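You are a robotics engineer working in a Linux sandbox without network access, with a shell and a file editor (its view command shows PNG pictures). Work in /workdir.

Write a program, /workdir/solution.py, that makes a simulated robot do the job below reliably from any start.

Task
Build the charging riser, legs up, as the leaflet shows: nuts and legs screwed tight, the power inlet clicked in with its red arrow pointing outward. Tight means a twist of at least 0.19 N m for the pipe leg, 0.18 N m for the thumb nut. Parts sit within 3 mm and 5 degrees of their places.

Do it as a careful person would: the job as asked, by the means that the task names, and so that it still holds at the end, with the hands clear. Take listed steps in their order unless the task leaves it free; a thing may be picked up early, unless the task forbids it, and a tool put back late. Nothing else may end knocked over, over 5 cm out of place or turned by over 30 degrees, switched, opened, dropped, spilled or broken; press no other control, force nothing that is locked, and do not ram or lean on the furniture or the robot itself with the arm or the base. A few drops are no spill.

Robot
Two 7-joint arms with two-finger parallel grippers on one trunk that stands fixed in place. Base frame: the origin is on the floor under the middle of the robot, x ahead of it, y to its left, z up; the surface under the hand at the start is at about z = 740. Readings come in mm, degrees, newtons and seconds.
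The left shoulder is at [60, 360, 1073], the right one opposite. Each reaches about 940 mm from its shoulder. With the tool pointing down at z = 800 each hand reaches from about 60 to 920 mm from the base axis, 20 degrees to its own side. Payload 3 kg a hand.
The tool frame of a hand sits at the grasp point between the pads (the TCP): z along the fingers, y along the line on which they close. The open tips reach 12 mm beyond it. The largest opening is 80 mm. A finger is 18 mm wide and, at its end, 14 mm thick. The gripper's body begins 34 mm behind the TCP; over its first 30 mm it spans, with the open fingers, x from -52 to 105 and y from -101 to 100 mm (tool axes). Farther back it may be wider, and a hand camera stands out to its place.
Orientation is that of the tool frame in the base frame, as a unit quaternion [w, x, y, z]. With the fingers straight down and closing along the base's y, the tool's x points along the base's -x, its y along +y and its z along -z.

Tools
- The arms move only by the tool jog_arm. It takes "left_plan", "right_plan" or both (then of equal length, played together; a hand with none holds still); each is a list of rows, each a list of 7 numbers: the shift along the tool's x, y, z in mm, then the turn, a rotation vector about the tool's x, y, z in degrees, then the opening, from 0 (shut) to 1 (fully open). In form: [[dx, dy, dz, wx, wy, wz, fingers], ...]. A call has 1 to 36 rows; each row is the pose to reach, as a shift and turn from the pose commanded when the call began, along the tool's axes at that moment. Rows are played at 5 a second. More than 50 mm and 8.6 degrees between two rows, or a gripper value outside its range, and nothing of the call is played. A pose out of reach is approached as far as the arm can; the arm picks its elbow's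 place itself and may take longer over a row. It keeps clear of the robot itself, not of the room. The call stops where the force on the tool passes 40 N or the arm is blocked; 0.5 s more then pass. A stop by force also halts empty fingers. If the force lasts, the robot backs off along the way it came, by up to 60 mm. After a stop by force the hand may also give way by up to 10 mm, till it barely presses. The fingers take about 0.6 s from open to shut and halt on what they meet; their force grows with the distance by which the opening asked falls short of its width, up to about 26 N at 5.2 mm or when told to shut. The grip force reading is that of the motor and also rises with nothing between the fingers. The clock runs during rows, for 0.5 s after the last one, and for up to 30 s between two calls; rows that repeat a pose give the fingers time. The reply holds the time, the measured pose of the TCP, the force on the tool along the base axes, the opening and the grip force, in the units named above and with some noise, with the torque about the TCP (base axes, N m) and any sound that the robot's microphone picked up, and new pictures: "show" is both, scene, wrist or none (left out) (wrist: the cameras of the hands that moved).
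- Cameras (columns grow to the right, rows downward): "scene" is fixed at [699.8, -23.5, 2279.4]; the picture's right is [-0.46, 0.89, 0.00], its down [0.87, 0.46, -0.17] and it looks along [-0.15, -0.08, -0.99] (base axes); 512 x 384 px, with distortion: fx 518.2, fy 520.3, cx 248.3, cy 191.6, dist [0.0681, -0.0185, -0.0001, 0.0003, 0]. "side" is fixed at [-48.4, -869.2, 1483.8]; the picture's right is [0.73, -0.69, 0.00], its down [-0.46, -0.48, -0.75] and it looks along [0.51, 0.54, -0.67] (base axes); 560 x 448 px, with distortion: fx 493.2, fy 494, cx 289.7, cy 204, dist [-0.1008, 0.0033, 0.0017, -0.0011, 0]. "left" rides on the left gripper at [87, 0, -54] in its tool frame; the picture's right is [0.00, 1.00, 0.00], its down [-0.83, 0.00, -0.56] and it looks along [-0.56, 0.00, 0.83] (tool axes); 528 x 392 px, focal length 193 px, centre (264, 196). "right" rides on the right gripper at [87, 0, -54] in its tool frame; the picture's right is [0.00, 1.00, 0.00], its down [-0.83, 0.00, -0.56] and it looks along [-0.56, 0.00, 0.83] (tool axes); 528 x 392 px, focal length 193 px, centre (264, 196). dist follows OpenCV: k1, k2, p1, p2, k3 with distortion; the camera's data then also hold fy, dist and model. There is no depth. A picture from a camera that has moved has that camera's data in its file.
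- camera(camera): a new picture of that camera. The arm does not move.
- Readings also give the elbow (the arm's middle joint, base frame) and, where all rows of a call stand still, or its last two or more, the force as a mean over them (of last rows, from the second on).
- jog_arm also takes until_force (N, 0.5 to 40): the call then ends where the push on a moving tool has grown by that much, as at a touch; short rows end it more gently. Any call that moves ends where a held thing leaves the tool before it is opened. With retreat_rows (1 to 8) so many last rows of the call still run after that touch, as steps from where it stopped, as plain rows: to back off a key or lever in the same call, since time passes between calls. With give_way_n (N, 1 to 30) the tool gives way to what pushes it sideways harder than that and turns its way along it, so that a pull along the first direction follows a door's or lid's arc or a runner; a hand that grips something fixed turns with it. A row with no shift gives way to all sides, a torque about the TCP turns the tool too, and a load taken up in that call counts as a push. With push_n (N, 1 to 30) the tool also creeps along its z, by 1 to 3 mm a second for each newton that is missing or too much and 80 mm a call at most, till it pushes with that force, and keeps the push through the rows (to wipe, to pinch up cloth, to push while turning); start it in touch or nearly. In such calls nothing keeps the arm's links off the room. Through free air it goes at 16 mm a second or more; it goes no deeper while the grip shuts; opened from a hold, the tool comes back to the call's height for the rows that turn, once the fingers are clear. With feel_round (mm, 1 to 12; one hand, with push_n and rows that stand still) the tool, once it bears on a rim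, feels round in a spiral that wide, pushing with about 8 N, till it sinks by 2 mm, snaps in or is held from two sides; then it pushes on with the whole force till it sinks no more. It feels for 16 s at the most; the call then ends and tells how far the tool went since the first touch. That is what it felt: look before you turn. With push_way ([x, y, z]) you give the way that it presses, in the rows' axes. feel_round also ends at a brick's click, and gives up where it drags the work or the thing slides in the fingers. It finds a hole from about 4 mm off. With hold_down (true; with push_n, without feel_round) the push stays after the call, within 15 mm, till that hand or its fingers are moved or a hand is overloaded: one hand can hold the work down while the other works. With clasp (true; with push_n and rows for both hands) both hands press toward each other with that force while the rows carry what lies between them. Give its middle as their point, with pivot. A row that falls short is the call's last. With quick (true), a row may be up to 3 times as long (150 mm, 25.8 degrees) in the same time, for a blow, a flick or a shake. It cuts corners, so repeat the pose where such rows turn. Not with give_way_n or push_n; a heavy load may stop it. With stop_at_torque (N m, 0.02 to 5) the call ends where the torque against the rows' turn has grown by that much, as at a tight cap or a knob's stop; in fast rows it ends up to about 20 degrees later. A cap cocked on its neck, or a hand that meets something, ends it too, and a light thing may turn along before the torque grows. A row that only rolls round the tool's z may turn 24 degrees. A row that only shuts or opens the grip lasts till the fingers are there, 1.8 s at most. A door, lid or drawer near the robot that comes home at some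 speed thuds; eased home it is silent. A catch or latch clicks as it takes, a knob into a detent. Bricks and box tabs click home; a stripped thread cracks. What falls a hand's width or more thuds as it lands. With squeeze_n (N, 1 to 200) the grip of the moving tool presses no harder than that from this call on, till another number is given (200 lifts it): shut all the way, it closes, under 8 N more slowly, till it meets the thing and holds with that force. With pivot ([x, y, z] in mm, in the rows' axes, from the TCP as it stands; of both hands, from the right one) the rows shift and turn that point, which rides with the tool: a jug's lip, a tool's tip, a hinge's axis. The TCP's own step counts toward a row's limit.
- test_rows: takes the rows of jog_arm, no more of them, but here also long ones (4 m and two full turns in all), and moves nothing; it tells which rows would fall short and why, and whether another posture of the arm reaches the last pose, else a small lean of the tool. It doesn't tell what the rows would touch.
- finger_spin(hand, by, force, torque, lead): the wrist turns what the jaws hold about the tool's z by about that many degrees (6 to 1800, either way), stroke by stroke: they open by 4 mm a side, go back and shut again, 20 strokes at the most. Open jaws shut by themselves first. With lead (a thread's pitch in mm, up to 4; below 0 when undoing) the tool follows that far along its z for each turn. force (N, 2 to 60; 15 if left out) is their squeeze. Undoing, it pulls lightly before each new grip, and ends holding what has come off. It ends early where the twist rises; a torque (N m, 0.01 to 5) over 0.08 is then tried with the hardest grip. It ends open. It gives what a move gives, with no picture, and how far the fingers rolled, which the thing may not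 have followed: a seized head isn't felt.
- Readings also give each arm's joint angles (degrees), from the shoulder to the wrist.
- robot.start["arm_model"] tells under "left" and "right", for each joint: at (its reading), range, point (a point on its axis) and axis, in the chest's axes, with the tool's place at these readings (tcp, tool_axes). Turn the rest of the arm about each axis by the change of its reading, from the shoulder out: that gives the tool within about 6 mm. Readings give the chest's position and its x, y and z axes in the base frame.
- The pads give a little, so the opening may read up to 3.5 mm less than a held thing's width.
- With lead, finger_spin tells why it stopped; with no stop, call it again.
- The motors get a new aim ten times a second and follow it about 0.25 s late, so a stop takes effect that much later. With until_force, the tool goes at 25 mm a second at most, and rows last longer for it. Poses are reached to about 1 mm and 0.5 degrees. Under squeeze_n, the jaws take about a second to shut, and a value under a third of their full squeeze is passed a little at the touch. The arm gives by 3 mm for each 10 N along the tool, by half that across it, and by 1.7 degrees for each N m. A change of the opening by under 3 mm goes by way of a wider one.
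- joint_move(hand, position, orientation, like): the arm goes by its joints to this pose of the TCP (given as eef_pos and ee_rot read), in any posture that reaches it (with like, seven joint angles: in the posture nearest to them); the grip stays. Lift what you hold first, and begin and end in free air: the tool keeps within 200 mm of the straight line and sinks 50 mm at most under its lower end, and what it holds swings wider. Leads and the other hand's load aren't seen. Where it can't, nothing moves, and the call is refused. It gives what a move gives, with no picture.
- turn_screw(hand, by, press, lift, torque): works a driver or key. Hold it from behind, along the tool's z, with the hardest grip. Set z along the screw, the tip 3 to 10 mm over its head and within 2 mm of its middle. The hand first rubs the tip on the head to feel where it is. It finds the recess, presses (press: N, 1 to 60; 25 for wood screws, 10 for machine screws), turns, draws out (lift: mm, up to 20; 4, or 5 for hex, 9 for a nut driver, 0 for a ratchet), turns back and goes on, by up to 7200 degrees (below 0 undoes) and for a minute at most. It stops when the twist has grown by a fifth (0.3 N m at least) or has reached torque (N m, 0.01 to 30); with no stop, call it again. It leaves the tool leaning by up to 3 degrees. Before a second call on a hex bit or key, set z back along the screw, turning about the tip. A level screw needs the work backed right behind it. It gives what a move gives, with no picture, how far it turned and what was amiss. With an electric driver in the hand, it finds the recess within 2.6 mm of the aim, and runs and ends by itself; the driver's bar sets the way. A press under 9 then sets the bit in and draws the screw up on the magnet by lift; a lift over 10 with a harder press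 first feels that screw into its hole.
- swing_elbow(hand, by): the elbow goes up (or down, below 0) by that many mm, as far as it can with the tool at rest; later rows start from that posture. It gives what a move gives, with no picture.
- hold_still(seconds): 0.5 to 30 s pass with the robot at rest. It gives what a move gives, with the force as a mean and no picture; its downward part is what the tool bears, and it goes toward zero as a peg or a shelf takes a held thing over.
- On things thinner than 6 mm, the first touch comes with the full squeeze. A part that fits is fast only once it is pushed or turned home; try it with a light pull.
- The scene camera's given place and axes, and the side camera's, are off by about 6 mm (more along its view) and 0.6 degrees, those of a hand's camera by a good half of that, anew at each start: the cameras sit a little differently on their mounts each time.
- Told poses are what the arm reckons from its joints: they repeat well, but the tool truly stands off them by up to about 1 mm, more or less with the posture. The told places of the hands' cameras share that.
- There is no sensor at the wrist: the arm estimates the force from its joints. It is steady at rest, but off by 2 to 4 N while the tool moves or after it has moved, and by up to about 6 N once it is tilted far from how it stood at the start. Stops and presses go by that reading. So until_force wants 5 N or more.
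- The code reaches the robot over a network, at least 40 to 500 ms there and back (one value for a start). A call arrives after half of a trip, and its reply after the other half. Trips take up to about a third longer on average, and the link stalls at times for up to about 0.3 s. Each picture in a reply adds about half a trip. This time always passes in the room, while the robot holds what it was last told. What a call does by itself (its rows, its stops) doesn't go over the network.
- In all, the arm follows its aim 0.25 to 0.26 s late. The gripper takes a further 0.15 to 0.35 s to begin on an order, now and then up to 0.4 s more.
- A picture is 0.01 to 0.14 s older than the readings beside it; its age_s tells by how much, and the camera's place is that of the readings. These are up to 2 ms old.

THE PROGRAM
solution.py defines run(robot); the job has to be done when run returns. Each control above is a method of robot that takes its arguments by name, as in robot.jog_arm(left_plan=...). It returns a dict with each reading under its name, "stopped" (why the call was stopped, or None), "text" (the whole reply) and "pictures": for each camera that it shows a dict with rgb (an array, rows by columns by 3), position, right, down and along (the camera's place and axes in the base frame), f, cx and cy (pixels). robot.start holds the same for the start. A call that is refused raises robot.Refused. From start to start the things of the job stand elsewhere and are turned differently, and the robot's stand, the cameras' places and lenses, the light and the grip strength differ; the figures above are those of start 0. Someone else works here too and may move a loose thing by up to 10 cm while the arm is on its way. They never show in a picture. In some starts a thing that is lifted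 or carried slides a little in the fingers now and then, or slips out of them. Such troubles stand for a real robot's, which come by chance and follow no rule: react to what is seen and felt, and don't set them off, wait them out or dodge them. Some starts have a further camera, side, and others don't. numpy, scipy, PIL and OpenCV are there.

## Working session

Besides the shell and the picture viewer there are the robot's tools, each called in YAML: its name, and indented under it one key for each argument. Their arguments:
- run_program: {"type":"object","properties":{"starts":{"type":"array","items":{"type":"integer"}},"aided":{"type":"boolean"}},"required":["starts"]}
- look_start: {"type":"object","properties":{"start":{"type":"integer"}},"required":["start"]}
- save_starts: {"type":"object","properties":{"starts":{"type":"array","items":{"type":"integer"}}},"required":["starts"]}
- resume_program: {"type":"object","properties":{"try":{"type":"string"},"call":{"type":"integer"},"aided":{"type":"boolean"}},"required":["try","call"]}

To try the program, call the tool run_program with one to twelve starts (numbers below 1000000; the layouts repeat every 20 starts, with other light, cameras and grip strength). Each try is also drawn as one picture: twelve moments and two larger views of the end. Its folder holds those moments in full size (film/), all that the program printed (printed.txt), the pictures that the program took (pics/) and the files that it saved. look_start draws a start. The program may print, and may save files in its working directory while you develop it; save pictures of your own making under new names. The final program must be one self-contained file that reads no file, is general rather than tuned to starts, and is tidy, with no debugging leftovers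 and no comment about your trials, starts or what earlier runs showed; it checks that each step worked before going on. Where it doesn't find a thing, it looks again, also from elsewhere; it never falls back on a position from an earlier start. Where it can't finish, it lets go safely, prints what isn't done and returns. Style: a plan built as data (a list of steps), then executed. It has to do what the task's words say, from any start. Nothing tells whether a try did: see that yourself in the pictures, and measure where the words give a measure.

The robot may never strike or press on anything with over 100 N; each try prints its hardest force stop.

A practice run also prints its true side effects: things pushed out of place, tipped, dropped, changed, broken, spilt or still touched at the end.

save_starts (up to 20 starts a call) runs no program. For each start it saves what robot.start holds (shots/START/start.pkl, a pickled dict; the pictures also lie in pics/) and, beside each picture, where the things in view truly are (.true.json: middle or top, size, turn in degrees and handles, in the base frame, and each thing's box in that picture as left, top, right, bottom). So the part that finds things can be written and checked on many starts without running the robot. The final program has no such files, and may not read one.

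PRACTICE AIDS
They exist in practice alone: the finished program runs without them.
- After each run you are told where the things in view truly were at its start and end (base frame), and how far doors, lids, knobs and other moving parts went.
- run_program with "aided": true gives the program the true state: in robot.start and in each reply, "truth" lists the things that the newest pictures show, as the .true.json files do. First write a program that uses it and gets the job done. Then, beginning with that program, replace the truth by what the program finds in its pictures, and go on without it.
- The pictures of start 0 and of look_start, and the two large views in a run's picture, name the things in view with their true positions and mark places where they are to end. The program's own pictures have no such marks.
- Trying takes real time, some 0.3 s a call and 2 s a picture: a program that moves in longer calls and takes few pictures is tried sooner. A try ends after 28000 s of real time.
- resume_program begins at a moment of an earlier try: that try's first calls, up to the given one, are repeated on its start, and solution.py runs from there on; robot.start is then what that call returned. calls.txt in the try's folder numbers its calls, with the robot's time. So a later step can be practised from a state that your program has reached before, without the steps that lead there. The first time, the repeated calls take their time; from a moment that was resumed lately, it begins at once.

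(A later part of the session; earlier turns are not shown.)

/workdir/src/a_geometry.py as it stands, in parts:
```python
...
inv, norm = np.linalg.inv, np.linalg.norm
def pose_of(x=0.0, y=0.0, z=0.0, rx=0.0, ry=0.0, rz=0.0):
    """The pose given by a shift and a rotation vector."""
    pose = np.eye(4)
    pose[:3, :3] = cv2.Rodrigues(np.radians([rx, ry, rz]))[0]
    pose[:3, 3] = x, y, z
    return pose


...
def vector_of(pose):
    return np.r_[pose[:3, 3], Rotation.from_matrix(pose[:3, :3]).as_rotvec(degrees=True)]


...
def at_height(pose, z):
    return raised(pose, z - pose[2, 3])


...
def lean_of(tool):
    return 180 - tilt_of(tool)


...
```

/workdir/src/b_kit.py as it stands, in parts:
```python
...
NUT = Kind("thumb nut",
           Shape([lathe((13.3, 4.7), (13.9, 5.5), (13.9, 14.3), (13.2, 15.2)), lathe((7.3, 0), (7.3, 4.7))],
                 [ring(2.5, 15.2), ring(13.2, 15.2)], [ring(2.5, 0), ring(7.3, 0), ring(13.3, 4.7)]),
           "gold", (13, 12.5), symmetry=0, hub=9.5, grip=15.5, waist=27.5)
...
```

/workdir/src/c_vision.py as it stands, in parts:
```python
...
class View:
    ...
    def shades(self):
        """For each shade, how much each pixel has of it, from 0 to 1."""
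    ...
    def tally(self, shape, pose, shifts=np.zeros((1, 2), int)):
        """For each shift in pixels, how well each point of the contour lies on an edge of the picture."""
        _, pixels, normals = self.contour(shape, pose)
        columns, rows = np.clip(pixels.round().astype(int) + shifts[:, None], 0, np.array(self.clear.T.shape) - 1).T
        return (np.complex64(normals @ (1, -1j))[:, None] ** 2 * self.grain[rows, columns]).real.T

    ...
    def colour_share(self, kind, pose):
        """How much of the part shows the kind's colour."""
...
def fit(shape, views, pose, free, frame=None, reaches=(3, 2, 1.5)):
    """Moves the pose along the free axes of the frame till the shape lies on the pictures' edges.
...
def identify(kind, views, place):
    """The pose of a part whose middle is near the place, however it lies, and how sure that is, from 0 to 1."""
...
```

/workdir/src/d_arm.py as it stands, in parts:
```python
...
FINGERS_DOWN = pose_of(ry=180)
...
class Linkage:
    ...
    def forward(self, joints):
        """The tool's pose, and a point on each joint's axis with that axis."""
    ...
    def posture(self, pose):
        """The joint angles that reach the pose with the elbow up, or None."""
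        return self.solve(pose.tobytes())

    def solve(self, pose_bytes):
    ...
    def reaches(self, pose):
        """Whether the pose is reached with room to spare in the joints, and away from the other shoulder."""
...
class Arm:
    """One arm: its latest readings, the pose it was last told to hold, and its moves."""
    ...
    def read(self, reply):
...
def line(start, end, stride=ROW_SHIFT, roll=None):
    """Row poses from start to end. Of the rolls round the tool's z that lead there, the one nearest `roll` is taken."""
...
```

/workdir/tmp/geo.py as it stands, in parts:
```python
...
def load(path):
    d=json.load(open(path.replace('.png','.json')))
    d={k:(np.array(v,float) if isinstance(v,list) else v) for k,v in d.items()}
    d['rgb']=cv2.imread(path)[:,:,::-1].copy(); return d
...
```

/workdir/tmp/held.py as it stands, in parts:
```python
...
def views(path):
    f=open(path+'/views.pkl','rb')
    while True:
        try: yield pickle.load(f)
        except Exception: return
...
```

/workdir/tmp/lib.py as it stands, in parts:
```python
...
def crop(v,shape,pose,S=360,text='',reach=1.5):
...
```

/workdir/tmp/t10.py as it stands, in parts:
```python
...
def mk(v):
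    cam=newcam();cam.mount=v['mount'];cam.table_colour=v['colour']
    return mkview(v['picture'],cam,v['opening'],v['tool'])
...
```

View /workdir/tmp/o1.png

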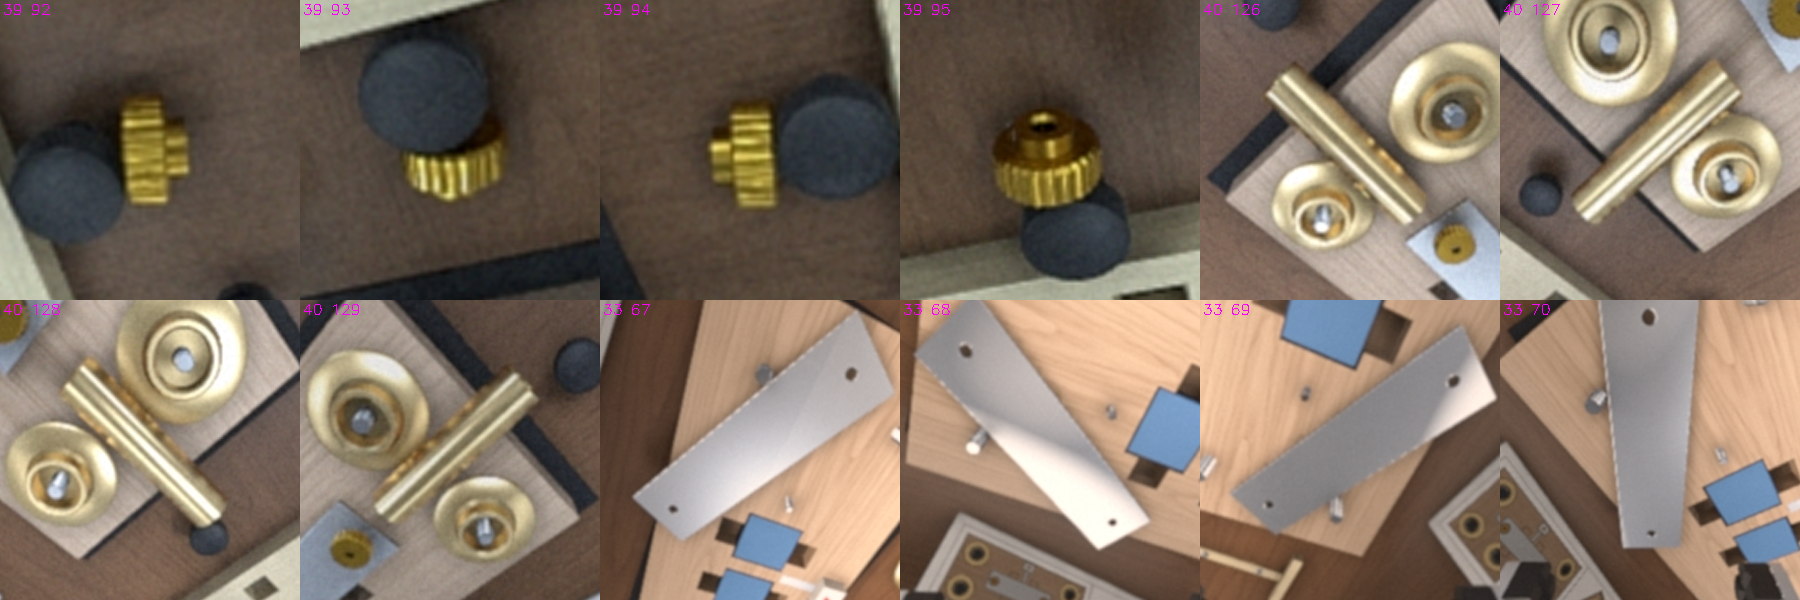

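```bash
cd /workdir && cat src/b_kit.py
```

```text
# ---------------------------------------------------------------- the kit

@dataclass(eq=False)
class Shape:
    """What a camera sees of a thing: the outlines of convex solids, and closed curves on its top and underside."""
    solids: list
    marks: list
    under_marks: list = ()
    bright_inside: bool = False


@dataclass(eq=False)
class Kind:
    """A kind of part. Its frame sits in the middle of its underside."""
    name: str
    shape: Shape
    shade: str          # its colour beside the table's
    core: tuple         # height and radius of a level disc by whose colour it is spotted from above
    symmetry: int       # the turn after which it is the same again, 0 if it is round
    hub: float          # height at which the fingers take it
    grip: float         # height of the grasp point
    waist: float = 0    # diameter at the hub, if it is round
    tilts: tuple = (0, 22, 45, 68, 90, 112, 180)    # those that are looked for once it has fallen
    fine_print: list = ()   # curves on its top that show only from nearby

    def __post_init__(self):
        self.corners = np.vstack(self.shape.solids)
        self.radius, self.height = norm(self.corners[:, :2], axis=1).max(), self.corners[:, 2].max()
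        self.middle = np.array([0, 0, self.height / 2])
        self.size = norm(self.corners - self.middle, axis=1).max()
        self.skin = np.vstack([skin(solid, 6) for solid in self.shape.solids])
        self.close_up = replace(self.shape, marks=[*self.shape.marks, *self.fine_print])
        self.core_shade = "bore" if self.height > 4 * self.radius else self.shade

    def attitudes(self, tilt):
        """The ways in which it can lie with this tilt, as poses that have its middle at the origin."""
        yaws = np.arange(0, 360 if tilt % 180 else self.symmetry or 1, min(22.5, 600 / self.size))
        spins = range(0, self.symmetry, 90) if tilt % 180 and self.symmetry else [0]
        return [pose_of(rz=yaw) @ pose_of(ry=tilt) @ pose_of(*-self.middle, rz=spin) for yaw in yaws for spin in spins]


def level(corners, z=0.0):
    return np.c_[corners, np.full(len(corners), z)]


TABLE_HEIGHT = 740      # roughly; the board gives it exactly
BOARD_HEIGHT, RACK_HEIGHT, BATTEN_HEIGHT = 30, 20, 12
POCKET = np.array([(46.05, -13.6), (26, -13.6), (26, -26), (-26, -26), (-26, -13.6), (-46.05, -13.6)])
BOARD = Shape([], [level(rectangle(-97, 97, -210, 210)), level(rectangle(-91.2, -65.7, -17.9, 17.9)[::-1]),
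                   *[level(np.r_[POCKET, -POCKET] + (0, y)) for y in (-33, 33)]], bright_inside=True)
SMALL_STUDS = [(0, -82), (0, 82)]
BIG_STUDS = [(52, -160), (-52, -160), (52, 160), (-52, 160)]
BOARD_SOLIDS = [grid((-97, 97), (-210, 210), (-BOARD_HEIGHT, 0)),
                *[lathe((3, 0), (3, 17)) + (*stud, 0) for stud in SMALL_STUDS],
                *[lathe((5, 0), (5, 25)) + (*stud, 0) for stud in BIG_STUDS]]
MAT_SOLIDS = [grid((-112, 112), (-225, 225), (-BOARD_HEIGHT, 4 - BOARD_HEIGHT))]
RACK = Shape([], [level(rectangle(-158, 158, -54, 54))], bright_inside=True)
RACK_SOLIDS = [grid((-158, 158), (-54, 54), (-RACK_HEIGHT, 0)),
               *[lathe((4, 0), (4, 22)) + (x, 31.5, 0) for x in (-117, -39, 39, 117)]]
LEAFLET_OUTLINE = [rectangle(0, 20, -210, 210)]
LEAFLET_SOLIDS = [grid((0.56 * z, 192 - 0.16 * z), (-212, 212), (z, z + 10)) for z in range(0, 260, 10)]
BATTEN_SOLIDS = [grid((-47, 47), (y - 7, y + 7), (-BATTEN_HEIGHT, 0)) for y in (-50, 50)]
PLATE_OUTLINE = [rectangle(-27, 27, -100, 100)]

COIL = Kind("coil unit", Shape([np.r_[block(48, 48, 15, 3), block(49.8, 49.8, 13, 4) + (0, 0, 1)]], []),
            "dark", (10, 23), symmetry=90, hub=7.5, grip=17.5, fine_print=[ring(7.2, 15), ring(14.4, 15)])
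FOAM = Kind("foam pad", Shape([np.r_[block(48, 48, 9, 1), block(49, 49, 8, 1) + (0, 0, 0.5)]], []),
            "blue", (6, 21), symmetry=90, hub=4.5, grip=14.5, tilts=(0, 22, 45, 68))
INLET = Kind("power inlet", Shape([block(24, 34, 27, 1)], [level([(-6.5, 0), (5, -6), (5, 6)], 27)]),
             "white", (15, 12), symmetry=360, hub=13.5, grip=28.5)
PLATE = Kind("cover plate", Shape([block(54, 200, 5, 1)], [ring(3.8, 5) + (*stud, 0) for stud in SMALL_STUDS]),
             "white", (5, 26), symmetry=180, hub=2.5, grip=11, tilts=(0, 12, 24))
NUT = Kind("thumb nut",
           Shape([lathe((13.3, 4.7), (13.9, 5.5), (13.9, 14.3), (13.2, 15.2)), lathe((7.3, 0), (7.3, 4.7))],
                 [ring(2.5, 15.2), ring(13.2, 15.2)], [ring(2.5, 0), ring(7.3, 0), ring(13.3, 4.7)]),
           "gold", (13, 12.5), symmetry=0, hub=9.5, grip=15.5, waist=27.5)
FLANGE = Kind("flange", Shape([lathe((30, 0), (36, 2.7)), lathe((19, 8), (19, 18.5), (17.5, 20))], [ring(15.2, 19.2)]),
              "gold", (4, 33), symmetry=0, hub=14, grip=21, waist=38, tilts=(0, 22, 45, 68))
LEG = Kind("pipe leg", Shape([lathe((13.35, 0), (13.35, 114.3), (12.7, 115))], [ring(10.3, 114.2)], [ring(4.5, 0)]),
           "gold", (114, 9), symmetry=0, hub=95, grip=101, waist=26.7)
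GLIDE = Kind("foot glide",
             Shape([lathe((8.5, 0), (9.7, 3), (9.7, 14)), lathe((14.75, 14), (14.75, 24.5), (8, 27.5))], []),
             "dark", (17, 13), symmetry=0, hub=19.25, grip=26, waist=29.5)


@dataclass
class Step:
    """One part and how it goes into its seat. Heights count from the seat."""
    kind: Kind
    seat: tuple             # in the board's frame, whose x points away from the inlet's edge
    entry: float            # the height below which the part has to be in line
    rest: float = 0         # the height down to which it slides freely
    push: float = 0         # the force that takes it home from there, in N
    pitch: float = 0        # or the pitch of the thread that does
    slots: bool = False     # the fingers have to go into the board's slots
    clicks: bool = False


PLAN = [
    *[Step(COIL, (0, y, -23), entry=23, slots=True) for y in (-33, 33)],
    *[Step(FOAM, (0, y, -8), entry=8, slots=True) for y in (-33, 33)],
    Step(INLET, (-78.45, 0, -13.2), entry=13.2, rest=4, push=16, clicks=True),
    Step(PLATE, (0, 0, 0.5), entry=16.5, rest=2),
    *[Step(NUT, (*stud, 5), entry=12.3, rest=6.1, pitch=1) for stud in SMALL_STUDS],
    *[Step(FLANGE, (*stud, 0), entry=25) for stud in BIG_STUDS],
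    *[Step(LEG, (*stud, 5.5), entry=19.5, rest=4.6, pitch=1.5) for stud in BIG_STUDS],
    *[Step(GLIDE, (*stud, 106.5), entry=14, rest=12.5, push=20) for stud in BIG_STUDS],
]
```

```bash
cd /workdir && cat src/c_vision.py
```

```text
# ---------------------------------------------------------------- seeing

def finger_solids(opening):
    """The corners of the pads and of the shanks, in the tool's frame."""
    pad = grid((-9, 9), (0, 14.5), (-7, 11))
    shank = np.r_[grid((-9, 9), (10, 15), (-6,)), grid((-9, 9), (12, 27), (-22, -36))]
    return [(solid + (0, opening / 2, 0)) * (1, side, 1) for solid in (pad, shank) for side in (1, -1)]


def ramp(value, low, high):
    return np.clip((value - low) / (high - low), 0, 1)


def sample(image, pixels, how=cv2.INTER_LINEAR):
    """The image's values at a table of pixels."""
    return cv2.remap(image, pixels.astype(np.float32), None, how, borderMode=cv2.BORDER_REPLICATE)


class Camera:
    """What is known of a hand camera: its pose in the tool's frame, and the colour in which it shows the table."""

    def __init__(self, picture, tool):
        self.mount = inv(tool) @ pose_from(picture["position"], [picture[axis] for axis in ("right", "down", "along")])
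        self.table_colour = None


class View:
    """A picture of a hand camera, with the pose that the tool had."""

    def __init__(self, picture, camera, tool, opening):
        self.camera, self.tool = camera, tool
        self.focus, self.middle = picture["f"], np.array([picture["cx"], picture["cy"]]) - 0.5
        self.rgb = cv2.GaussianBlur(picture["rgb"].astype(np.float32), (0, 0), 0.6)
        self.lab = cv2.cvtColor(self.rgb / 255, cv2.COLOR_RGB2Lab) * np.float32([1, 1.5, 1.5])
        self.clear = np.zeros(self.rgb.shape[:2], np.float32)
        self.clear[1:int(self.pixels(apply(tool, (14, 0, -34)))[1]) - 2, 1:-1] = 1
        self.blank(self.clear, finger_solids(opening), tool)
        self.clear = cv2.erode(self.clear, np.ones((7, 7)))

    @property
    def pose(self):
        return self.tool @ self.camera.mount

    def pixels(self, points):
        local = apply(inv(self.pose), points)
        return np.clip(self.middle + self.focus * local[..., :2] / np.maximum(local[..., 2:], 0.01), -9000, 9000)

    def on_level(self, pixel, z):
        ray = self.pose[:3, :3] @ np.r_[pixel - self.middle, self.focus]
        return self.pose[:3, 3] + ray * (z - self.pose[2, 3]) / ray[2]

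    def blank(self, mask, solids, pose):
        for solid in solids:
            cv2.fillConvexPoly(mask, cv2.convexHull(self.pixels(apply(pose, solid)).round().astype(np.int32)), 0)

    def without(self, parts):
        """The same picture, with these parts left out of account."""
        view = copy.copy(self)
        view.clear = self.clear.copy()
        for part in parts:
            self.blank(view.clear, part.kind.shape.solids, part.pose)
        view.clear = cv2.erode(view.clear, np.ones((5, 5)))
        return view

    @cached_property
    def shades(self):
        """For each shade, how much each pixel has of it, from 0 to 1."""
        red, green, blue = np.log((self.rgb + 8) / (self.camera.table_colour + 8)).transpose(2, 0, 1)
        cool, yellow = (blue - red) / 2, 2 * green - red - blue
        warm, grey = ramp(cool, 0.21, 0.14), ramp(cool, 0.11, 0.19) * ramp(cool, 0.46, 0.39)
        gold = warm * ramp(yellow, 0.05, 0.12)
        return {"warm": warm, "gold": gold, "deep gold": gold * ramp(yellow - cool, 0.05, 0.12),
                "blue": ramp(cool, 0.34, 0.42),
                "dark": np.maximum(grey * ramp(green, 0.75, 0.4), ramp(green, -0.7, -1.1)),
                "white": grey * ramp(green, -0.05, 0.2), "bore": ramp(green, -0.1, -0.6)}

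    @cached_property
    def grain(self):
        """The edge at each pixel as a complex number: its strength, up to 1, and twice its normal's angle."""
        down, right = np.gradient(self.lab, axis=(0, 1))
        return ((right + 1j * down) ** 2).sum(2) / ((right ** 2 + down ** 2).sum(2) + 6) * self.clear

    def shows(self, pixels):
        return sample(self.clear, pixels[None], cv2.INTER_NEAREST)[0] > 0

    def contour(self, shape, pose):
        """Points on the edges that the shape would show: in its own frame, in the picture, and the outward normals."""
        outlines = [self.pixels(apply(pose, solid)).astype(np.float32) for solid in shape.solids]
        orders = [cv2.convexHull(outline, returnPoints=False)[:, 0] for outline in outlines]
        loops = [solid[order[::-1]] for solid, order in zip(shape.solids, orders)]
        eye = (inv(pose) @ self.pose)[2, 3]
        loops += [mark for mark in shape.marks if eye > mark[0, 2] + 15]
        loops += [mark[::-1] for mark in shape.under_marks if eye < mark[0, 2] - 15]
        points, ahead = [], []
        for number, loop in enumerate(loops):
            sides = np.roll(loop, -1, axis=0) - loop
            ends = np.cumsum(norm(sides, axis=1))
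            marks = np.arange(0.7, ends[-1], 0.16 * np.sqrt(ends[-1]))
            side = np.searchsorted(ends, marks)
            way = sides[side] / norm(sides[side], axis=1)[:, None]
            spots = loop[side] + sides[side] - way * (ends[side] - marks)[:, None]
            free = np.ones(len(spots), bool)
            for other, (outline, order) in enumerate(zip(outlines, orders)):
                if other != number < len(outlines):
                    free &= [cv2.pointPolygonTest(outline[order], pixel.tolist(), False) < 0
                             for pixel in self.pixels(apply(pose, spots))]
            points.append(spots[free])
            ahead.append((spots + 0.2 * way)[free])
        points = np.vstack(points)
        pixels = self.pixels(apply(pose, points))
        normals = (self.pixels(apply(pose, np.vstack(ahead))) - pixels)[:, ::-1] * (-1, 1)
        return points, pixels, normals / (norm(normals, axis=1)[:, None] + 1e-9)

    def edges(self, shape, pose, reach):
        """Contour points with an edge within reach pixels, that edge's pixel and normal, and how many were tried."""
        points, pixels, normals = self.contour(shape, pose)
        steps = np.arange(-reach - 0.75, reach + 0.8, 0.25)
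        across = pixels[:, None] + steps[:, None] * normals[:, None]
        beside = normals[:, None, ::-1] * (-1, 1)
        profile = sum(sample(self.lab, across + k * beside, cv2.INTER_CUBIC) for k in (-1, 0, 1)) / 3
        change = profile[:, :-4] - profile[:, 4:]
        strength = change[..., 0] if shape.bright_inside else norm(change, axis=2)
        before, here, after = strength[:, :-2], strength[:, 1:-1], strength[:, 2:]
        worth = np.where((here >= before) & (here > after) & (here > 1.5), here, 0)
        best = np.arange(len(points)), (worth * np.exp(-2 * (steps[3:-3] / reach) ** 2)).argmax(1)
        bend = np.minimum(before + after - 2 * here, -1e-6)
        offset = (steps[3:-3] + 0.125 * (before - after) / bend)[best]
        shown = self.shows(pixels)
        found = shown & (worth[best] > 0)
        return points[found], (pixels + offset[:, None] * normals)[found], normals[found], shown.sum()

    def tally(self, shape, pose, shifts=np.zeros((1, 2), int)):
        """For each shift in pixels, how well each point of the contour lies on an edge of the picture."""
        _, pixels, normals = self.contour(shape, pose)
        columns, rows = np.clip(pixels.round().astype(int) + shifts[:, None], 0, np.array(self.clear.T.shape) - 1).T
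        return (np.complex64(normals @ (1, -1j))[:, None] ** 2 * self.grain[rows, columns]).real.T

    def match(self, shape, pose, span):
        """Shifts the pose on its level, by about span mm at most, to where its contour meets most edges."""
        middle = apply(pose, np.vstack(shape.solids).mean(0))
        reach = int(span * self.focus / norm(middle - self.pose[:3, 3])) + 1
        shifts = grid(*[range(-reach, reach + 1)] * 2).astype(int)
        scores = self.tally(shape, pose, shifts).mean(1)
        shift = self.on_level(self.pixels(middle) + shifts[scores.argmax()], middle[2]) - middle
        return scores.max(), pose_of(*shift) @ pose

    def blobs(self, kind, floor):
        """The places on this floor where the picture has a patch of the kind's colour and size, the likeliest first."""
        (height, radius), pitch = kind.core, 3.0
        xs, ys = (np.arange(-330, 330, pitch) + middle for middle in self.tool[:2, 3])
        plane = grid(xs, ys, [floor + height]).reshape(len(xs), len(ys), 3)
        pixels = self.pixels(plane)
        clear, shade = sample(self.clear, pixels), sample(self.shades[kind.core_shade], pixels)
        distance = norm(np.mgrid[-20:21, -20:21], axis=0) * pitch
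        disc, rim = (area / area.sum() for area in (distance < radius, abs(distance - kind.radius - 9) < 4))
        score = (cv2.filter2D(shade * clear, -1, disc)
                 * cv2.filter2D(sample(self.shades["warm"], pixels) * (1 - shade) * clear, -1, rim))
        peaks = (score > 0.3) & (score == cv2.dilate(score, np.ones((11, 11))))
        return plane[peaks][np.argsort(-score[peaks])] - (0, 0, height)

    def patches(self, kind, within):
        """The middle and the area, in pixels, of each patch of the kind's colour within a mask."""
        shade = self.shades.get(f"deep {kind.shade}", self.shades[kind.shade])
        mask = np.uint8(cv2.blur(shade, (3, 3)) * cv2.erode(within, np.ones((5, 5))) > 0.5)
        for operation, size in ((cv2.MORPH_OPEN, 2), (cv2.MORPH_CLOSE, 9), (cv2.MORPH_OPEN, 5)):
            mask = cv2.morphologyEx(mask, operation, np.ones((size, size)))
        _, _, boxes, middles = cv2.connectedComponentsWithStats(mask)
        return zip(middles[1:], boxes[1:, cv2.CC_STAT_AREA])

    def colour_share(self, kind, pose):
        """How much of the part shows the kind's colour."""
        (height, radius), upright = kind.core, tilt_of(pose) < 10
        points = lathe((0.4 * radius, height), (0.8 * radius, height)) if upright else (kind.corners + kind.middle) / 2
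        pixels = self.pixels(apply(pose, points))
        shown, shade = self.shows(pixels), self.shades[kind.core_shade if upright else kind.shade]
        return sample(shade, pixels[None])[0] @ shown / max(shown.sum(), 16)


def misses(views, edges, pose):
    """How many pixels the shape's contour lies outside the edges that were found."""
    return np.concatenate([((view.pixels(apply(pose, points)) - pixels) * normals).sum(1)
                           for view, (points, pixels, normals, _) in zip(views, edges)])


def fit(shape, views, pose, free, frame=None, reaches=(3, 2, 1.5)):
    """Moves the pose along the free axes of the frame till the shape lies on the pictures' edges.

    Returns that pose and the share of the contour that agrees with it.
    """
    frame = pose_of(*pose[:3, 3]) if frame is None else frame

    def moved(values):
        return frame @ pose_of(*values[1:] @ np.eye(6)[free]) @ inv(frame) @ pose

    for reach in reaches:
        edges = [view.edges(shape, pose, reach) for view in views]
        if sum(len(found[0]) for found in edges) < 12:
            return pose, 0.0
        result = least_squares(lambda values: np.r_[misses(views, edges, moved(values)) + values[0],
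                                                    2 * values[0], 0.03 * values[1:]],
                               np.zeros(len(free) + 1), loss="cauchy", f_scale=reach / 5, ftol=1e-4)
        pose = moved(result.x)
    return pose, (abs(result.fun[:-len(result.x)]) < 0.7).sum() / sum(found[3] for found in edges)


def level_axes(kind, pose):
    """The axes along which a part can be seen to move on a level floor."""
    return [X, Y, RZ] if kind.symmetry or 10 < tilt_of(pose) < 170 else [X, Y]


def recognise(kind, view, guesses, span=9):
    """The pose of a part near the best of the guessed poses, and how sure that is, from 0 to 1."""
    score, pose = max((view.match(kind.shape, guess, span) for guess in guesses), key=lambda match: match[0])
    if score < 0.3:
        return pose, 0.0
    pose, agreement = fit(kind.shape, [view], pose, level_axes(kind, pose))
    return pose, score * agreement * min(1, 1.3 * view.colour_share(kind, pose))


def is_reversed(kind, view, pose):
    """Whether an upright part that has a front shows it on the other side."""
    as_given, turned = (view.match(kind.shape, pose @ pose_of(rz=turn), 2)[0] for turn in (0, 180))
    return kind.symmetry == 360 and tilt_of(pose) < 10 and turned > as_given


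def ballot(kind, views, attitudes, place, span):
    """For each attitude, the pose within span mm of the place on which the pictures agree most. The best come first."""
    places = place + grid(*[np.linspace(-span, span, 31)] * 3)
    pixels = [view.pixels(places) for view in views]
    window = [int(views[0].focus * kind.radius / norm(place - views[0].pose[:3, 3]))] * 2
    colour = sum(sample(cv2.blur(view.shades[kind.shade], window), at[None])[0] for view, at in zip(views, pixels))
    shifts = [np.unique((at - view.pixels(place)).round().astype(int), axis=0, return_inverse=True)
              for view, at in zip(views, pixels)]
    results = []
    for attitude in attitudes:
        votes = colour * sum(view.tally(kind.close_up, pose_of(*place) @ attitude, steps).mean(1)[which.ravel()]
                             for view, (steps, which) in zip(views, shifts))
        results.append((votes.max(), pose_of(*places[votes.argmax()]) @ attitude))
    return [pose for _, pose in sorted(results, key=lambda result: -result[0])]


def identify(kind, views, place):
    """The pose of a part whose middle is near the place, however it lies, and how sure that is, from 0 to 1."""
    sightings = []
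    for tilt in kind.tilts:
        rough = ballot(kind, views, kind.attitudes(tilt), place, max(22, kind.radius / 3))[0]
        for guess in ballot(kind, views, kind.attitudes(tilt), apply(rough, kind.middle), 8)[:5]:
            pose, agreement = fit(kind.close_up, views, guess, ALL_AXES, pose_of(*place), (4, 3, 2, 1.5))
            edges = np.concatenate([view.tally(kind.close_up, pose)[0] for view in views])
            colour = np.mean([view.colour_share(kind, pose) for view in views])
            score = edges.mean() * agreement * min(1, 1.3 * colour)
            sightings.append((score * np.sqrt(len(edges)) * (1.05 if tilt_of(pose) < 10 else 1), pose, score))
    sightings.sort(key=lambda sighting: -sighting[0])  #DEV
    note("identify", *["t%.0f %.1f %.2f;" % (tilt_of(s[1]), s[0], s[2]) for i, s in enumerate(sightings) if all(s[1][:3, 2] @ o[1][:3, 2] < 0.95 for o in sightings[:i])][:3], apply(sightings[0][1], kind.middle))  #DEV
    return max(sightings, key=lambda sighting: sighting[0])[1:]


def spot(loops, views, middle, span, turns, shade=None):
    """Finds a large outline roughly, bright or of this shade, within span mm of the pose `middle` and on its level."""
    pitch = 3.0
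    half = int(norm(np.vstack(loops), axis=1).max() / pitch) + 4
    steps = np.arange(-span // pitch - half, span // pitch + half) * pitch
    plane = grid(steps, steps, [0]).reshape(len(steps), len(steps), 3)
    slopes, seen, best = 0, 0.5, (-1, None)
    for view in views:
        pixels = view.pixels(apply(middle, plane))
        image = 15 * view.shades[shade] if shade else view.lab[..., 0]
        slope = np.dstack(np.gradient(cv2.GaussianBlur(sample(image, pixels), (0, 0), 1.2)))
        clear = sample(view.clear, pixels)[..., None]
        slopes, seen = slopes + slope * clear / (norm(slope, axis=2, keepdims=True) + 1.5), seen + clear
    for turn in turns:
        mask = np.zeros((2 * half + 1, 2 * half + 1), np.float32)
        corners = [loop[:, :2] @ pose_of(rz=turn)[1::-1, :2].T / pitch + half for loop in loops]
        cv2.fillPoly(mask, [loop.round().astype(np.int32) for loop in corners], 1)
        template = np.dstack(np.gradient(cv2.GaussianBlur(mask, (0, 0), 1.2)))
        scores = cv2.matchTemplate(slopes / seen, template / norm(template, axis=2).sum(), cv2.TM_CCORR)
        _, score, _, (column, row) = cv2.minMaxLoc(scores)
        if score > best[0]:
            best = score, middle @ pose_of(*plane[row + half, column + half], rz=turn)
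    return best[::-1]


def calibrate(views, board):
    """Finds the mount of the views' camera together with the board's pose, which is returned with its agreement."""
    camera = views[0].camera
    for reach in (6, 4, 2, 1.5):
        edges, mount = [view.edges(BOARD, board, reach) for view in views], camera.mount

        def errors(values):
            camera.mount = mount @ pose_of(*values[:6])
            return np.r_[misses(views, edges, board @ pose_of(*values[6:9], rz=values[9])) + values[10],
                         0.01 * values]

        values = least_squares(errors, np.zeros(11), loss="cauchy", f_scale=reach / 5, ftol=1e-5).x
        camera.mount, board = mount @ pose_of(*values[:6]), board @ pose_of(*values[6:9], rz=values[9])
    return fit(BOARD, views, board, [X, Y, Z, RZ], reaches=(1.5,))
```

```bash
cd /workdir && grep -H "^## examined" runs/02[0-5]_start*/trace.txt runs/01[6-9]_start*/trace.txt | awk '{s=$NF; if (s>0.16 && s<0.42) print}' | sed 's/runs.//; s/.trace.txt:## examined//; s/  */ /g' | sort -k2,3 -s | awk '{print}' | sort -t' ' -k2,2 -s | head -120; grep -h "^## examined" runs/02[0-5]_start*/trace.txt | awk '{print int($NF*20)/20}' | sort -n | uniq -c | tr '\n' ' '
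```

```text
023_start65 cover plate [574.97 -51.41 785.01] tilt 28 score 0.20
024_start21 cover plate [ 539.38 -124.67 784.35] tilt 25 score 0.23
024_start21 cover plate [ 543.22 -118.46 783.52] tilt 22 score 0.23
024_start21 cover plate [ 543.55 -125.82 783.07] tilt 22 score 0.27
024_start21 cover plate [ 544.43 -124.68 785.22] tilt 26 score 0.27
024_start21 cover plate [ 544.44 -124.45 785.34] tilt 26 score 0.27
024_start21 cover plate [ 555.15 -135.67 775.66] tilt 5 score 0.33
024_start22 cover plate [523.59 -1.49 783.2 ] tilt 7 score 0.26
024_start26 cover plate [ 508.92 -334.12 754.86] tilt 6 score 0.25
024_start27 cover plate [ 497.42 -415.64 748.46] tilt 5 score 0.18
024_start27 cover plate [ 538.98 -171.97 785.05] tilt 29 score 0.25
024_start27 cover plate [ 547.24 -175.25 773.68] tilt 1 score 0.30
024_start28 cover plate [590.37 -15.27 786.48] tilt 24 score 0.18
024_start28 cover plate [594.63 -21.78 785.01] tilt 27 score 0.30
024_start28 cover plate [594.69 -21.89 785.34] tilt 27 score 0.29
024_start30 cover plate [624.86 -18.71 785.78] tilt 7 score 0.28
024_start31 cover plate [ 544. -175.11 784.75] tilt 27 score 0.26
024_start31 cover plate [ 547.25 -170.94 775.73] tilt 2 score 0.23
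025_start36 cover plate [543.13 -75.35 786.16] tilt 28 score 0.17
019_start46 cover plate [536.33 -56.48 782.26] tilt 14 score 0.21
019_start50 cover plate [ 617.48 -228.81 767.89] tilt 30 score 0.22
019_start50 cover plate [ 617.19 -229.7 764.98] tilt 28 score 0.25
019_start50 cover plate [ 617.58 -228.47 767.82] tilt 29 score 0.22
019_start40 flange [487.37 29.89 771.1 ] tilt 0 score 0.22
025_start29 foot glide [586.51 174.66 887.03] tilt 180 score 0.17
025_start29 foot glide [600.21 218.28 785.56] tilt 0 score 0.40
025_start29 foot glide [482.68 179.69 888.07] tilt 180 score 0.17
025_start34 foot glide [640.69 123.85 882.1 ] tilt 180 score 0.18
025_start38 foot glide [537.95 86.36 885.33] tilt 173 score 0.17
019_start44 foot glide [ 610.43 -198.33 884.21] tilt 180 score 0.18
019_start44 foot glide [540.51 131.74 886.65] tilt 180 score 0.17
019_start46 foot glide [ 350.7 -285.71 751.05] tilt 22 score 0.34
025_start32 pipe leg [615.22 248.42 767.2 ] tilt 72 score 0.25
025_start65 pipe leg [396.11 -76.65 787.04] tilt 180 score 0.32
025_start65 pipe leg [396.89 -77.16 782.53] tilt 180 score 0.32
020_start66 power inlet [448.59 -23.46 771.53] tilt 0 score 0.41
023_start83 power inlet [448.61 -72.82 769.99] tilt 0 score 0.38
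025_start65 power inlet [498.49 -23.89 771.69] tilt 0 score 0.40
019_start46 power inlet [448.12 -23.72 772.37] tilt 0 score 0.41
025_start39 thumb nut [610.52 145.59 754.48] tilt 90 score 0.28
025_start39 thumb nut [610.58 145.46 753.76] tilt 90 score 0.29
     31 0      21 0.05      19 0.1      11 0.15       4 0.2      12 0.25       5 0.3       1 0.35       5 0.4       2 0.45      11 0.55      13 0.6      22 0.65      48 0.7      70 0.75      44 0.8      44 0.85      12 0.9       1 0.95 
```

```bash
cd /workdir && cp -r src src_bak5 && cd tmp && cat ed.py t10.py t11.py | head -80 && cat ../src/explib.py && cat > t40.py <<'E'
from t10 import *
VERBOSE[0]=1
D={v['n']:v for v in views('../runs/025_start39') if v['n'] in (92,93,94,95)}
vs=[mk(D[n]) for n in D]
pose,score=identify(NUT,vs,np.array([610.57,151.48,748.56]))
print(vector_of(pose),score)
for v in vs: print(v.tally(NUT.close_up,pose)[0].mean(), v.colour_share(NUT,pose), fit(NUT.close_up,[v],pose,[X])[1])
ims=[crop(v,NUT.shape,pose) for v in vs]
sh=[]
for v in vs:
    r=v.raw; v.raw=np.uint8(np.dstack([v.shades['gold']]*3)*255); sh.append(crop(v,NUT.shape,pose))
cv2.imwrite('o.png',np.vstack([np.hstack(ims),np.hstack(sh)]))
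E
python t40.py
```

```text
def sub(path, old, new, count=1):
    path='/workdir/src/'+path
    s=open(path).read()
    assert old in s, (path, old[:60])
    open(path,'w').write(s.replace(old,new,count))
def between(path, first, last, new):
    path='/workdir/src/'+path
    s=open(path).read()
    i=s.index(first); j=s.index(last,i+1)
    open(path,'w').write(s[:i]+new+s[j:])
G,K,V,A,B,W='a_geometry.py','b_kit.py','c_vision.py','d_arm.py','e_bench.py','f_work.py'
from held import *
def mk(v):
    cam=newcam();cam.mount=v['mount'];cam.table_colour=v['colour']
    return mkview(v['picture'],cam,v['opening'],v['tool'])
if __name__=='__main__':
  ims=[]
  for s,ns in ((39,(21,31,36,41,46)),(20,(21,26,45)),(22,(41,46)),(27,(21,41))):
    for v in views(f'../runs/009_start{s}'):
        if v['n'] in ns and v['load']:
            w=mk(v);k=KINDS[v['load'][0]]
            ims.append(crop(w,k.shape,v['tool']@v['load'][1],440,f"{s} {v['n']}"))
  cv2.imwrite('o.png',np.vstack([np.hstack(ims[i:i+4]) for i in (0,4,8)]))
from t10 import *
def get(run,s): return {v['n']:v for v in views(f'../runs/{run}_start{s}')}
def tri(rays):
    A=sum(np.eye(3)-np.outer(d,d) for o,d in rays);b=sum((np.eye(3)-np.outer(d,d))@o for o,d in rays)
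    return np.linalg.solve(A,b)
if __name__=='__main__':
  HOLE=Shape([],[ring(2.8,12)])
  for s,firsts in ((39,(52,58,64,69,75,81)),(35,(52,58,64,70,75,81))):
    D=get('012',s)
    for f in firsts:
        rays=[]
        for n in (f,f+1,f+2):
            w=mk(D[n]);p=recognise(NUT,w,[pose_of(*D[f+2]['tool'][:2,3],740.4)])[0]
            p=fit(HOLE,[w],p,[X,Y])[0];c=apply(p,(0,0,12));o=w.pose[:3,3];rays.append((o,(c-o)/norm(c-o)))
        a,b=tri(rays[:2]),tri(rays)
        print(s,f,a[2].round(1),b[2].round(1),apply(inv(D[f+2]['tool']),b))
import numpy as np, cv2, pickle, time
from scipy.spatial.transform import Rotation as Rot
np.set_printoptions(precision=2,suppress=True,linewidth=200)
DOWN=np.diag([-1.,1,-1])
def Rz(a): return Rot.from_euler('z',a,degrees=True).as_matrix()
def Ry(a): return Rot.from_euler('y',a,degrees=True).as_matrix()
def down(yaw=0,pitch=0): return Rz(yaw)@Ry(-pitch)@DOWN
CAM=np.array([87.,0,-54])
class Arm:
    def __init__(s,robot,name):
        s.robot=robot;s.name=name;s.take(robot.start);s.cp,s.cR=s.p.copy(),s.R.copy();s.grip=min(1,s.opening/80)
    def take(s,r):
        s.last=r;s.p=np.array(r[s.name+'_eef_pos'],float);q=r[s.name+'_ee_rot']
        s.R=Rot.from_quat([q[1],q[2],q[3],q[0]]).as_matrix();s.opening=r[s.name+'_opening'];s.F=np.array(r[s.name+'_force'])
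    def sync(s): s.cp,s.cR=s.p.copy(),s.R.copy()
    def say(s,tag=''):
        r=s.last;n=s.name
        extra=[l for l in r['text'].split('\n') if not l.startswith(('left_','right_','chest','time_s','left joints','right joints'))]
        print(tag,n,'t',r['time_s'],'p',s.p,'err',s.p-s.cp,np.degrees(Rot.from_matrix(s.R@s.cR.T).as_rotvec()),'F',r[n+'_force'],'T',r[n+'_ft_torque'],'o',s.opening,r[n+'_grasp_force'],'j',np.round(r[n+'_joint angles']).astype(int) if tag.startswith('grip') else '',extra or '')
    def move(s,p=None,R=None,grip=None,step=40,hold=0,tag='',**kw):
        p=s.cp if p is None else np.array(p,float);R=s.cR if R is None else R
        if grip is not None:s.grip=grip
        d=s.cR.T@(p-s.cp);w=np.degrees(Rot.from_matrix(s.cR.T@R).as_rotvec())
        n=max(1,int(np.ceil(max(np.linalg.norm(d)/step,np.linalg.norm(w)/8))))
        rows=[[*map(float,d*k/n),*map(float,w*k/n),float(s.grip)] for k in list(range(1,n+1))+[n]*hold]
        r=s.robot.jog_arm(**{s.name+'_plan':rows},**kw);s.take(r);s.cp,s.cR=p,R
        s.say(tag)
        if r['stopped'] or 'push_n' in kw or 'give_way_n' in kw: s.sync()
        return r
    def look(s):
        return s.robot.camera(camera=s.name)['pictures'][s.name]
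## identify t90 6.4 0.29; t89 4.6 0.21; t23 4.2 0.18; [610.5  145.66 754.4 ]
[608.4  138.35 754.36 -55.81  77.35  59.27] 0.28545251351868556
0.6899667 1.0 0.7974683544303798
0.2806328 0.800657590230306 0.47651006711409394
0.6637433 1.0 0.6875
0.5956781 0.9990318616231283 0.5699481865284974
```

View /workdir/tmp/o.png

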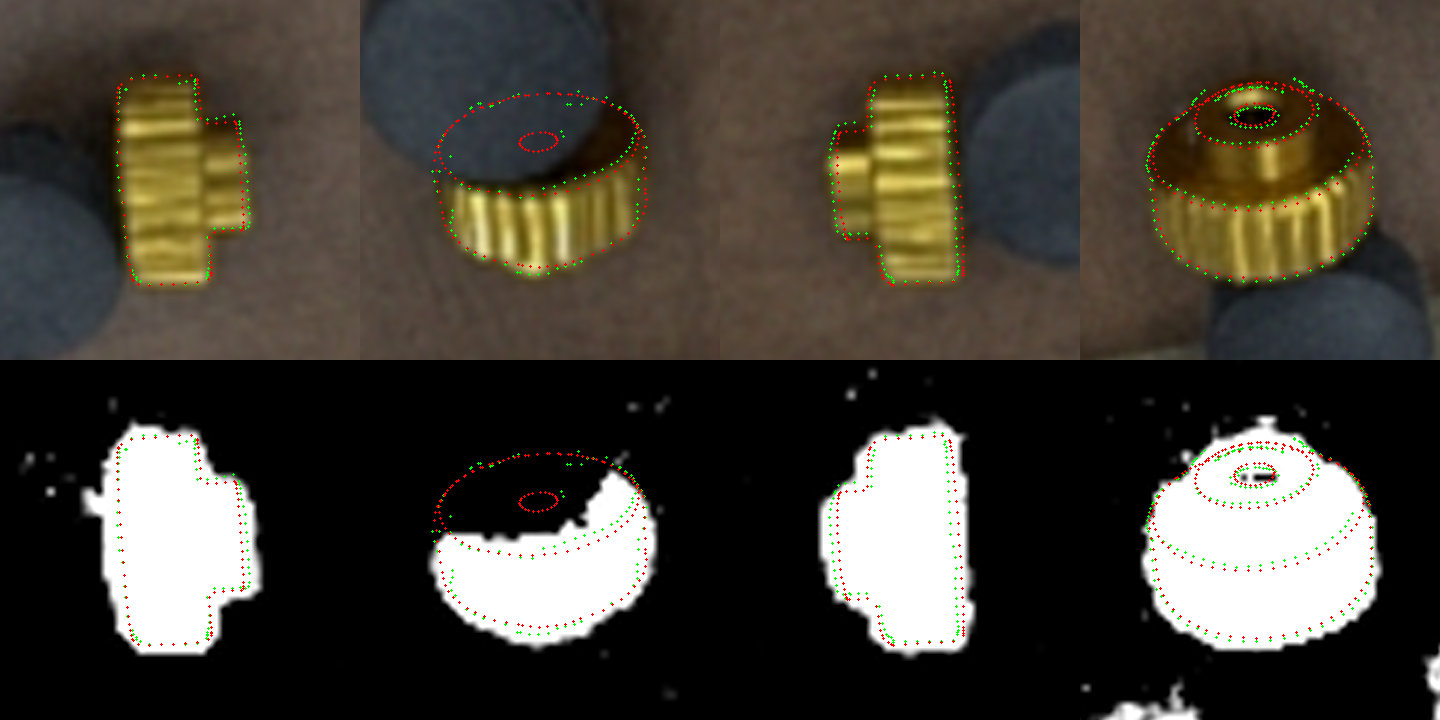

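```bash
cd /workdir/tmp && cat > t41.py <<'E'
from lib import *
st=pickle.load(open('../shots/0/start.pkl','rb'))
class R: start=st
arm=Arm(R,'left');L=arm.linkage
lo,hi=np.array(st['arm_model']['left']['range']).T
def track(j,poses):
    j=j.copy();worst=0;ease=np.array([1,1,.6,1,1,1,1])
    for pose in poses:
        for _ in range(6):
            tool,points,axes=L.forward(j)
            e=np.r_[pose[:3,3]-tool[:3,3],300*np.radians(vector_of(pose@inv(tool))[3:])]
            if norm(e)<1: break
            s=np.c_[np.cross(axes,tool[:3,3]-points),300*axes].T*ease
            d=np.degrees(ease*(s.T@np.linalg.solve(s@s.T+25*np.eye(6),e)));j+=d/max(1,abs(d).max()/10)
        worst=max(worst,(lo-j).max(),(j-hi).max())
    return j,worst
rng=np.random.default_rng(0)
def rnd(ml):
    while True:
        p=pose_of(rng.uniform(330,800),rng.uniform(-200,600),900,rz=rng.uniform(0,360))@pose_of(ry=rng.uniform(0,ml))@pose_of(rz=rng.uniform(0,360))@FINGERS_DOWN
        if L.reaches(p): return p
def ln(a,b): return line(a,b,45,(L.posture(b)[6]-L.posture(a)[6])*L.roll_sign)
def upright(p):
    across=np.cross(p[:3,2],(0,0,-1));q=pose_of(0,0,0,*across/max(norm(across),1e-9)*lean_of(p))@p;q[:3,3]=p[:3,3];return q
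res=[]
for i in range(400):
    a,b=rnd(50 if i%2 else 0),rnd(75)
    d=ln(a,b);h=upright(d[len(d)//2])
    w0=track(L.posture(a),d)[1]
    w1=track(L.posture(a),ln(a,h)+ln(h,b))[1] if L.posture(h) is not None else 99
    ua,ub=upright(a),upright(b)
    w2=track(L.posture(a),ln(a,ua)+ln(ua,ub)+ln(ub,b))[1] if L.posture(ua) is not None and L.posture(ub) is not None else 99
    # upright halfway with the wrist in the middle between both
    if L.posture(h) is not None:
        h2=h@pose_of(rz=L.roll_sign*((L.posture(a)[6]+L.posture(b)[6])/2-L.posture(h)[6]))
        w3=track(L.posture(a),ln(a,h2)+ln(h2,b))[1]
    else: w3=w0
    res.append((i%2,w0>0,w1>0,w2>0,w3>0,abs(L.posture(a)[4]-L.posture(b)[4]),not all(map(L.reaches,d))))
res=np.array(res,float)
for k in (0,1): print(k,res[res[:,0]==k][:,[1,2,3,4,6]].mean(0))
print(res[res[:,1]>0])
print(res[(res[:,4]>0)&(res[:,1]==0)])
E
time python t41.py
```

```text
0 [0.01 0.02 0.06 0.01 0.03]
1 [0.01 0.03 0.1  0.01 0.04]
[[  1.     1.     1.     0.     0.   180.1    1.  ]
 [  0.     1.     1.     0.     1.    71.67   1.  ]]
[[ 1.    0.    1.    1.    1.   19.09  1.  ]
 [ 0.    0.    1.    0.    1.   49.42  1.  ]]
real	0m30.127s
user	0m30.118s
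sys	0m0.048s
```

```bash
cd /workdir/tmp && sed -e 's/rng.uniform(0,ml)/rng.uniform(ml*.4,ml)/; s/rng.uniform(330,800)/rng.uniform(330,620)/; s/rnd(50 if i%2 else 0)/rnd(50 if i%4 else 0)/; s/res.append((i%2,/res.append((i%4>0,/' t41.py > t42.py && time python t42.py
```

```text
0 [0.01 0.02 0.12 0.01 0.04]
1 [0.05 0.02 0.1  0.01 0.08]
[[  1.     1.     0.     0.     0.   115.7    1.  ]
 [  1.     1.     0.     0.     0.   113.31   1.  ]
 [  1.     1.     1.     0.     1.   125.6    1.  ]
 [  1.     1.     0.     0.     0.   157.86   1.  ]
 [  1.     1.     0.     0.     0.   161.96   1.  ]
 [  1.     1.     1.     0.     0.   135.62   1.  ]
 [  1.     1.     0.     0.     0.   135.46   1.  ]
 [  1.     1.     0.     0.     0.   147.76   1.  ]
 [  1.     1.     0.     0.     0.   117.74   1.  ]
 [  1.     1.     0.     0.     0.   178.17   1.  ]
 [  0.     1.     1.     0.     0.   109.55   1.  ]
 [  1.     1.     0.     0.     0.   165.32   1.  ]
 [  1.     1.     0.     0.     0.   183.71   1.  ]
 [  1.     1.     0.     0.     0.   182.12   1.  ]
 [  1.     1.     1.     0.     1.    99.98   1.  ]
 [  1.     1.     0.     0.     0.   118.78   1.  ]
 [  1.     1.     0.     0.     0.   186.03   1.  ]]
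[[ 1.    0.    1.    1.    1.   16.25  0.  ]
 [ 0.    0.    1.    1.    1.   65.69  1.  ]]
real	0m33.083s
user	0m33.125s
sys	0m0.071s
```

```bash
cd /workdir/tmp && python - <<'E'
s=open('t42.py').read()
i=s.index("    ua,ub=");j=s.index("    # upright")
s=s[:i]+"    m=at_height(L.forward((L.posture(a)+L.posture(b))/2)[0],900);w2=track(L.posture(a),ln(a,m)+ln(m,b))[1] if L.posture(m) is not None else 99\n"+s[j:]
s=s.replace("res[:,4]>0","res[:,3]>0")
open('t43.py','w').write(s)
E
python t43.py
```

```text
0 [0.01 0.02 0.   0.01 0.04]
1 [0.05 0.02 0.   0.01 0.08]
[[  1.     1.     0.     0.     0.   115.7    1.  ]
 [  1.     1.     0.     0.     0.   113.31   1.  ]
 [  1.     1.     1.     1.     1.   125.6    1.  ]
 [  1.     1.     0.     0.     0.   157.86   1.  ]
 [  1.     1.     0.     0.     0.   161.96   1.  ]
 [  1.     1.     1.     0.     0.   135.62   1.  ]
 [  1.     1.     0.     0.     0.   135.46   1.  ]
 [  1.     1.     0.     0.     0.   147.76   1.  ]
 [  1.     1.     0.     0.     0.   117.74   1.  ]
 [  1.     1.     0.     0.     0.   178.17   1.  ]
 [  0.     1.     1.     0.     0.   109.55   1.  ]
 [  1.     1.     0.     0.     0.   165.32   1.  ]
 [  1.     1.     0.     0.     0.   183.71   1.  ]
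 [  1.     1.     0.     0.     0.   182.12   1.  ]
 [  1.     1.     1.     0.     1.    99.98   1.  ]
 [  1.     1.     0.     0.     0.   118.78   1.  ]
 [  1.     1.     0.     0.     0.   186.03   1.  ]]
[]
```

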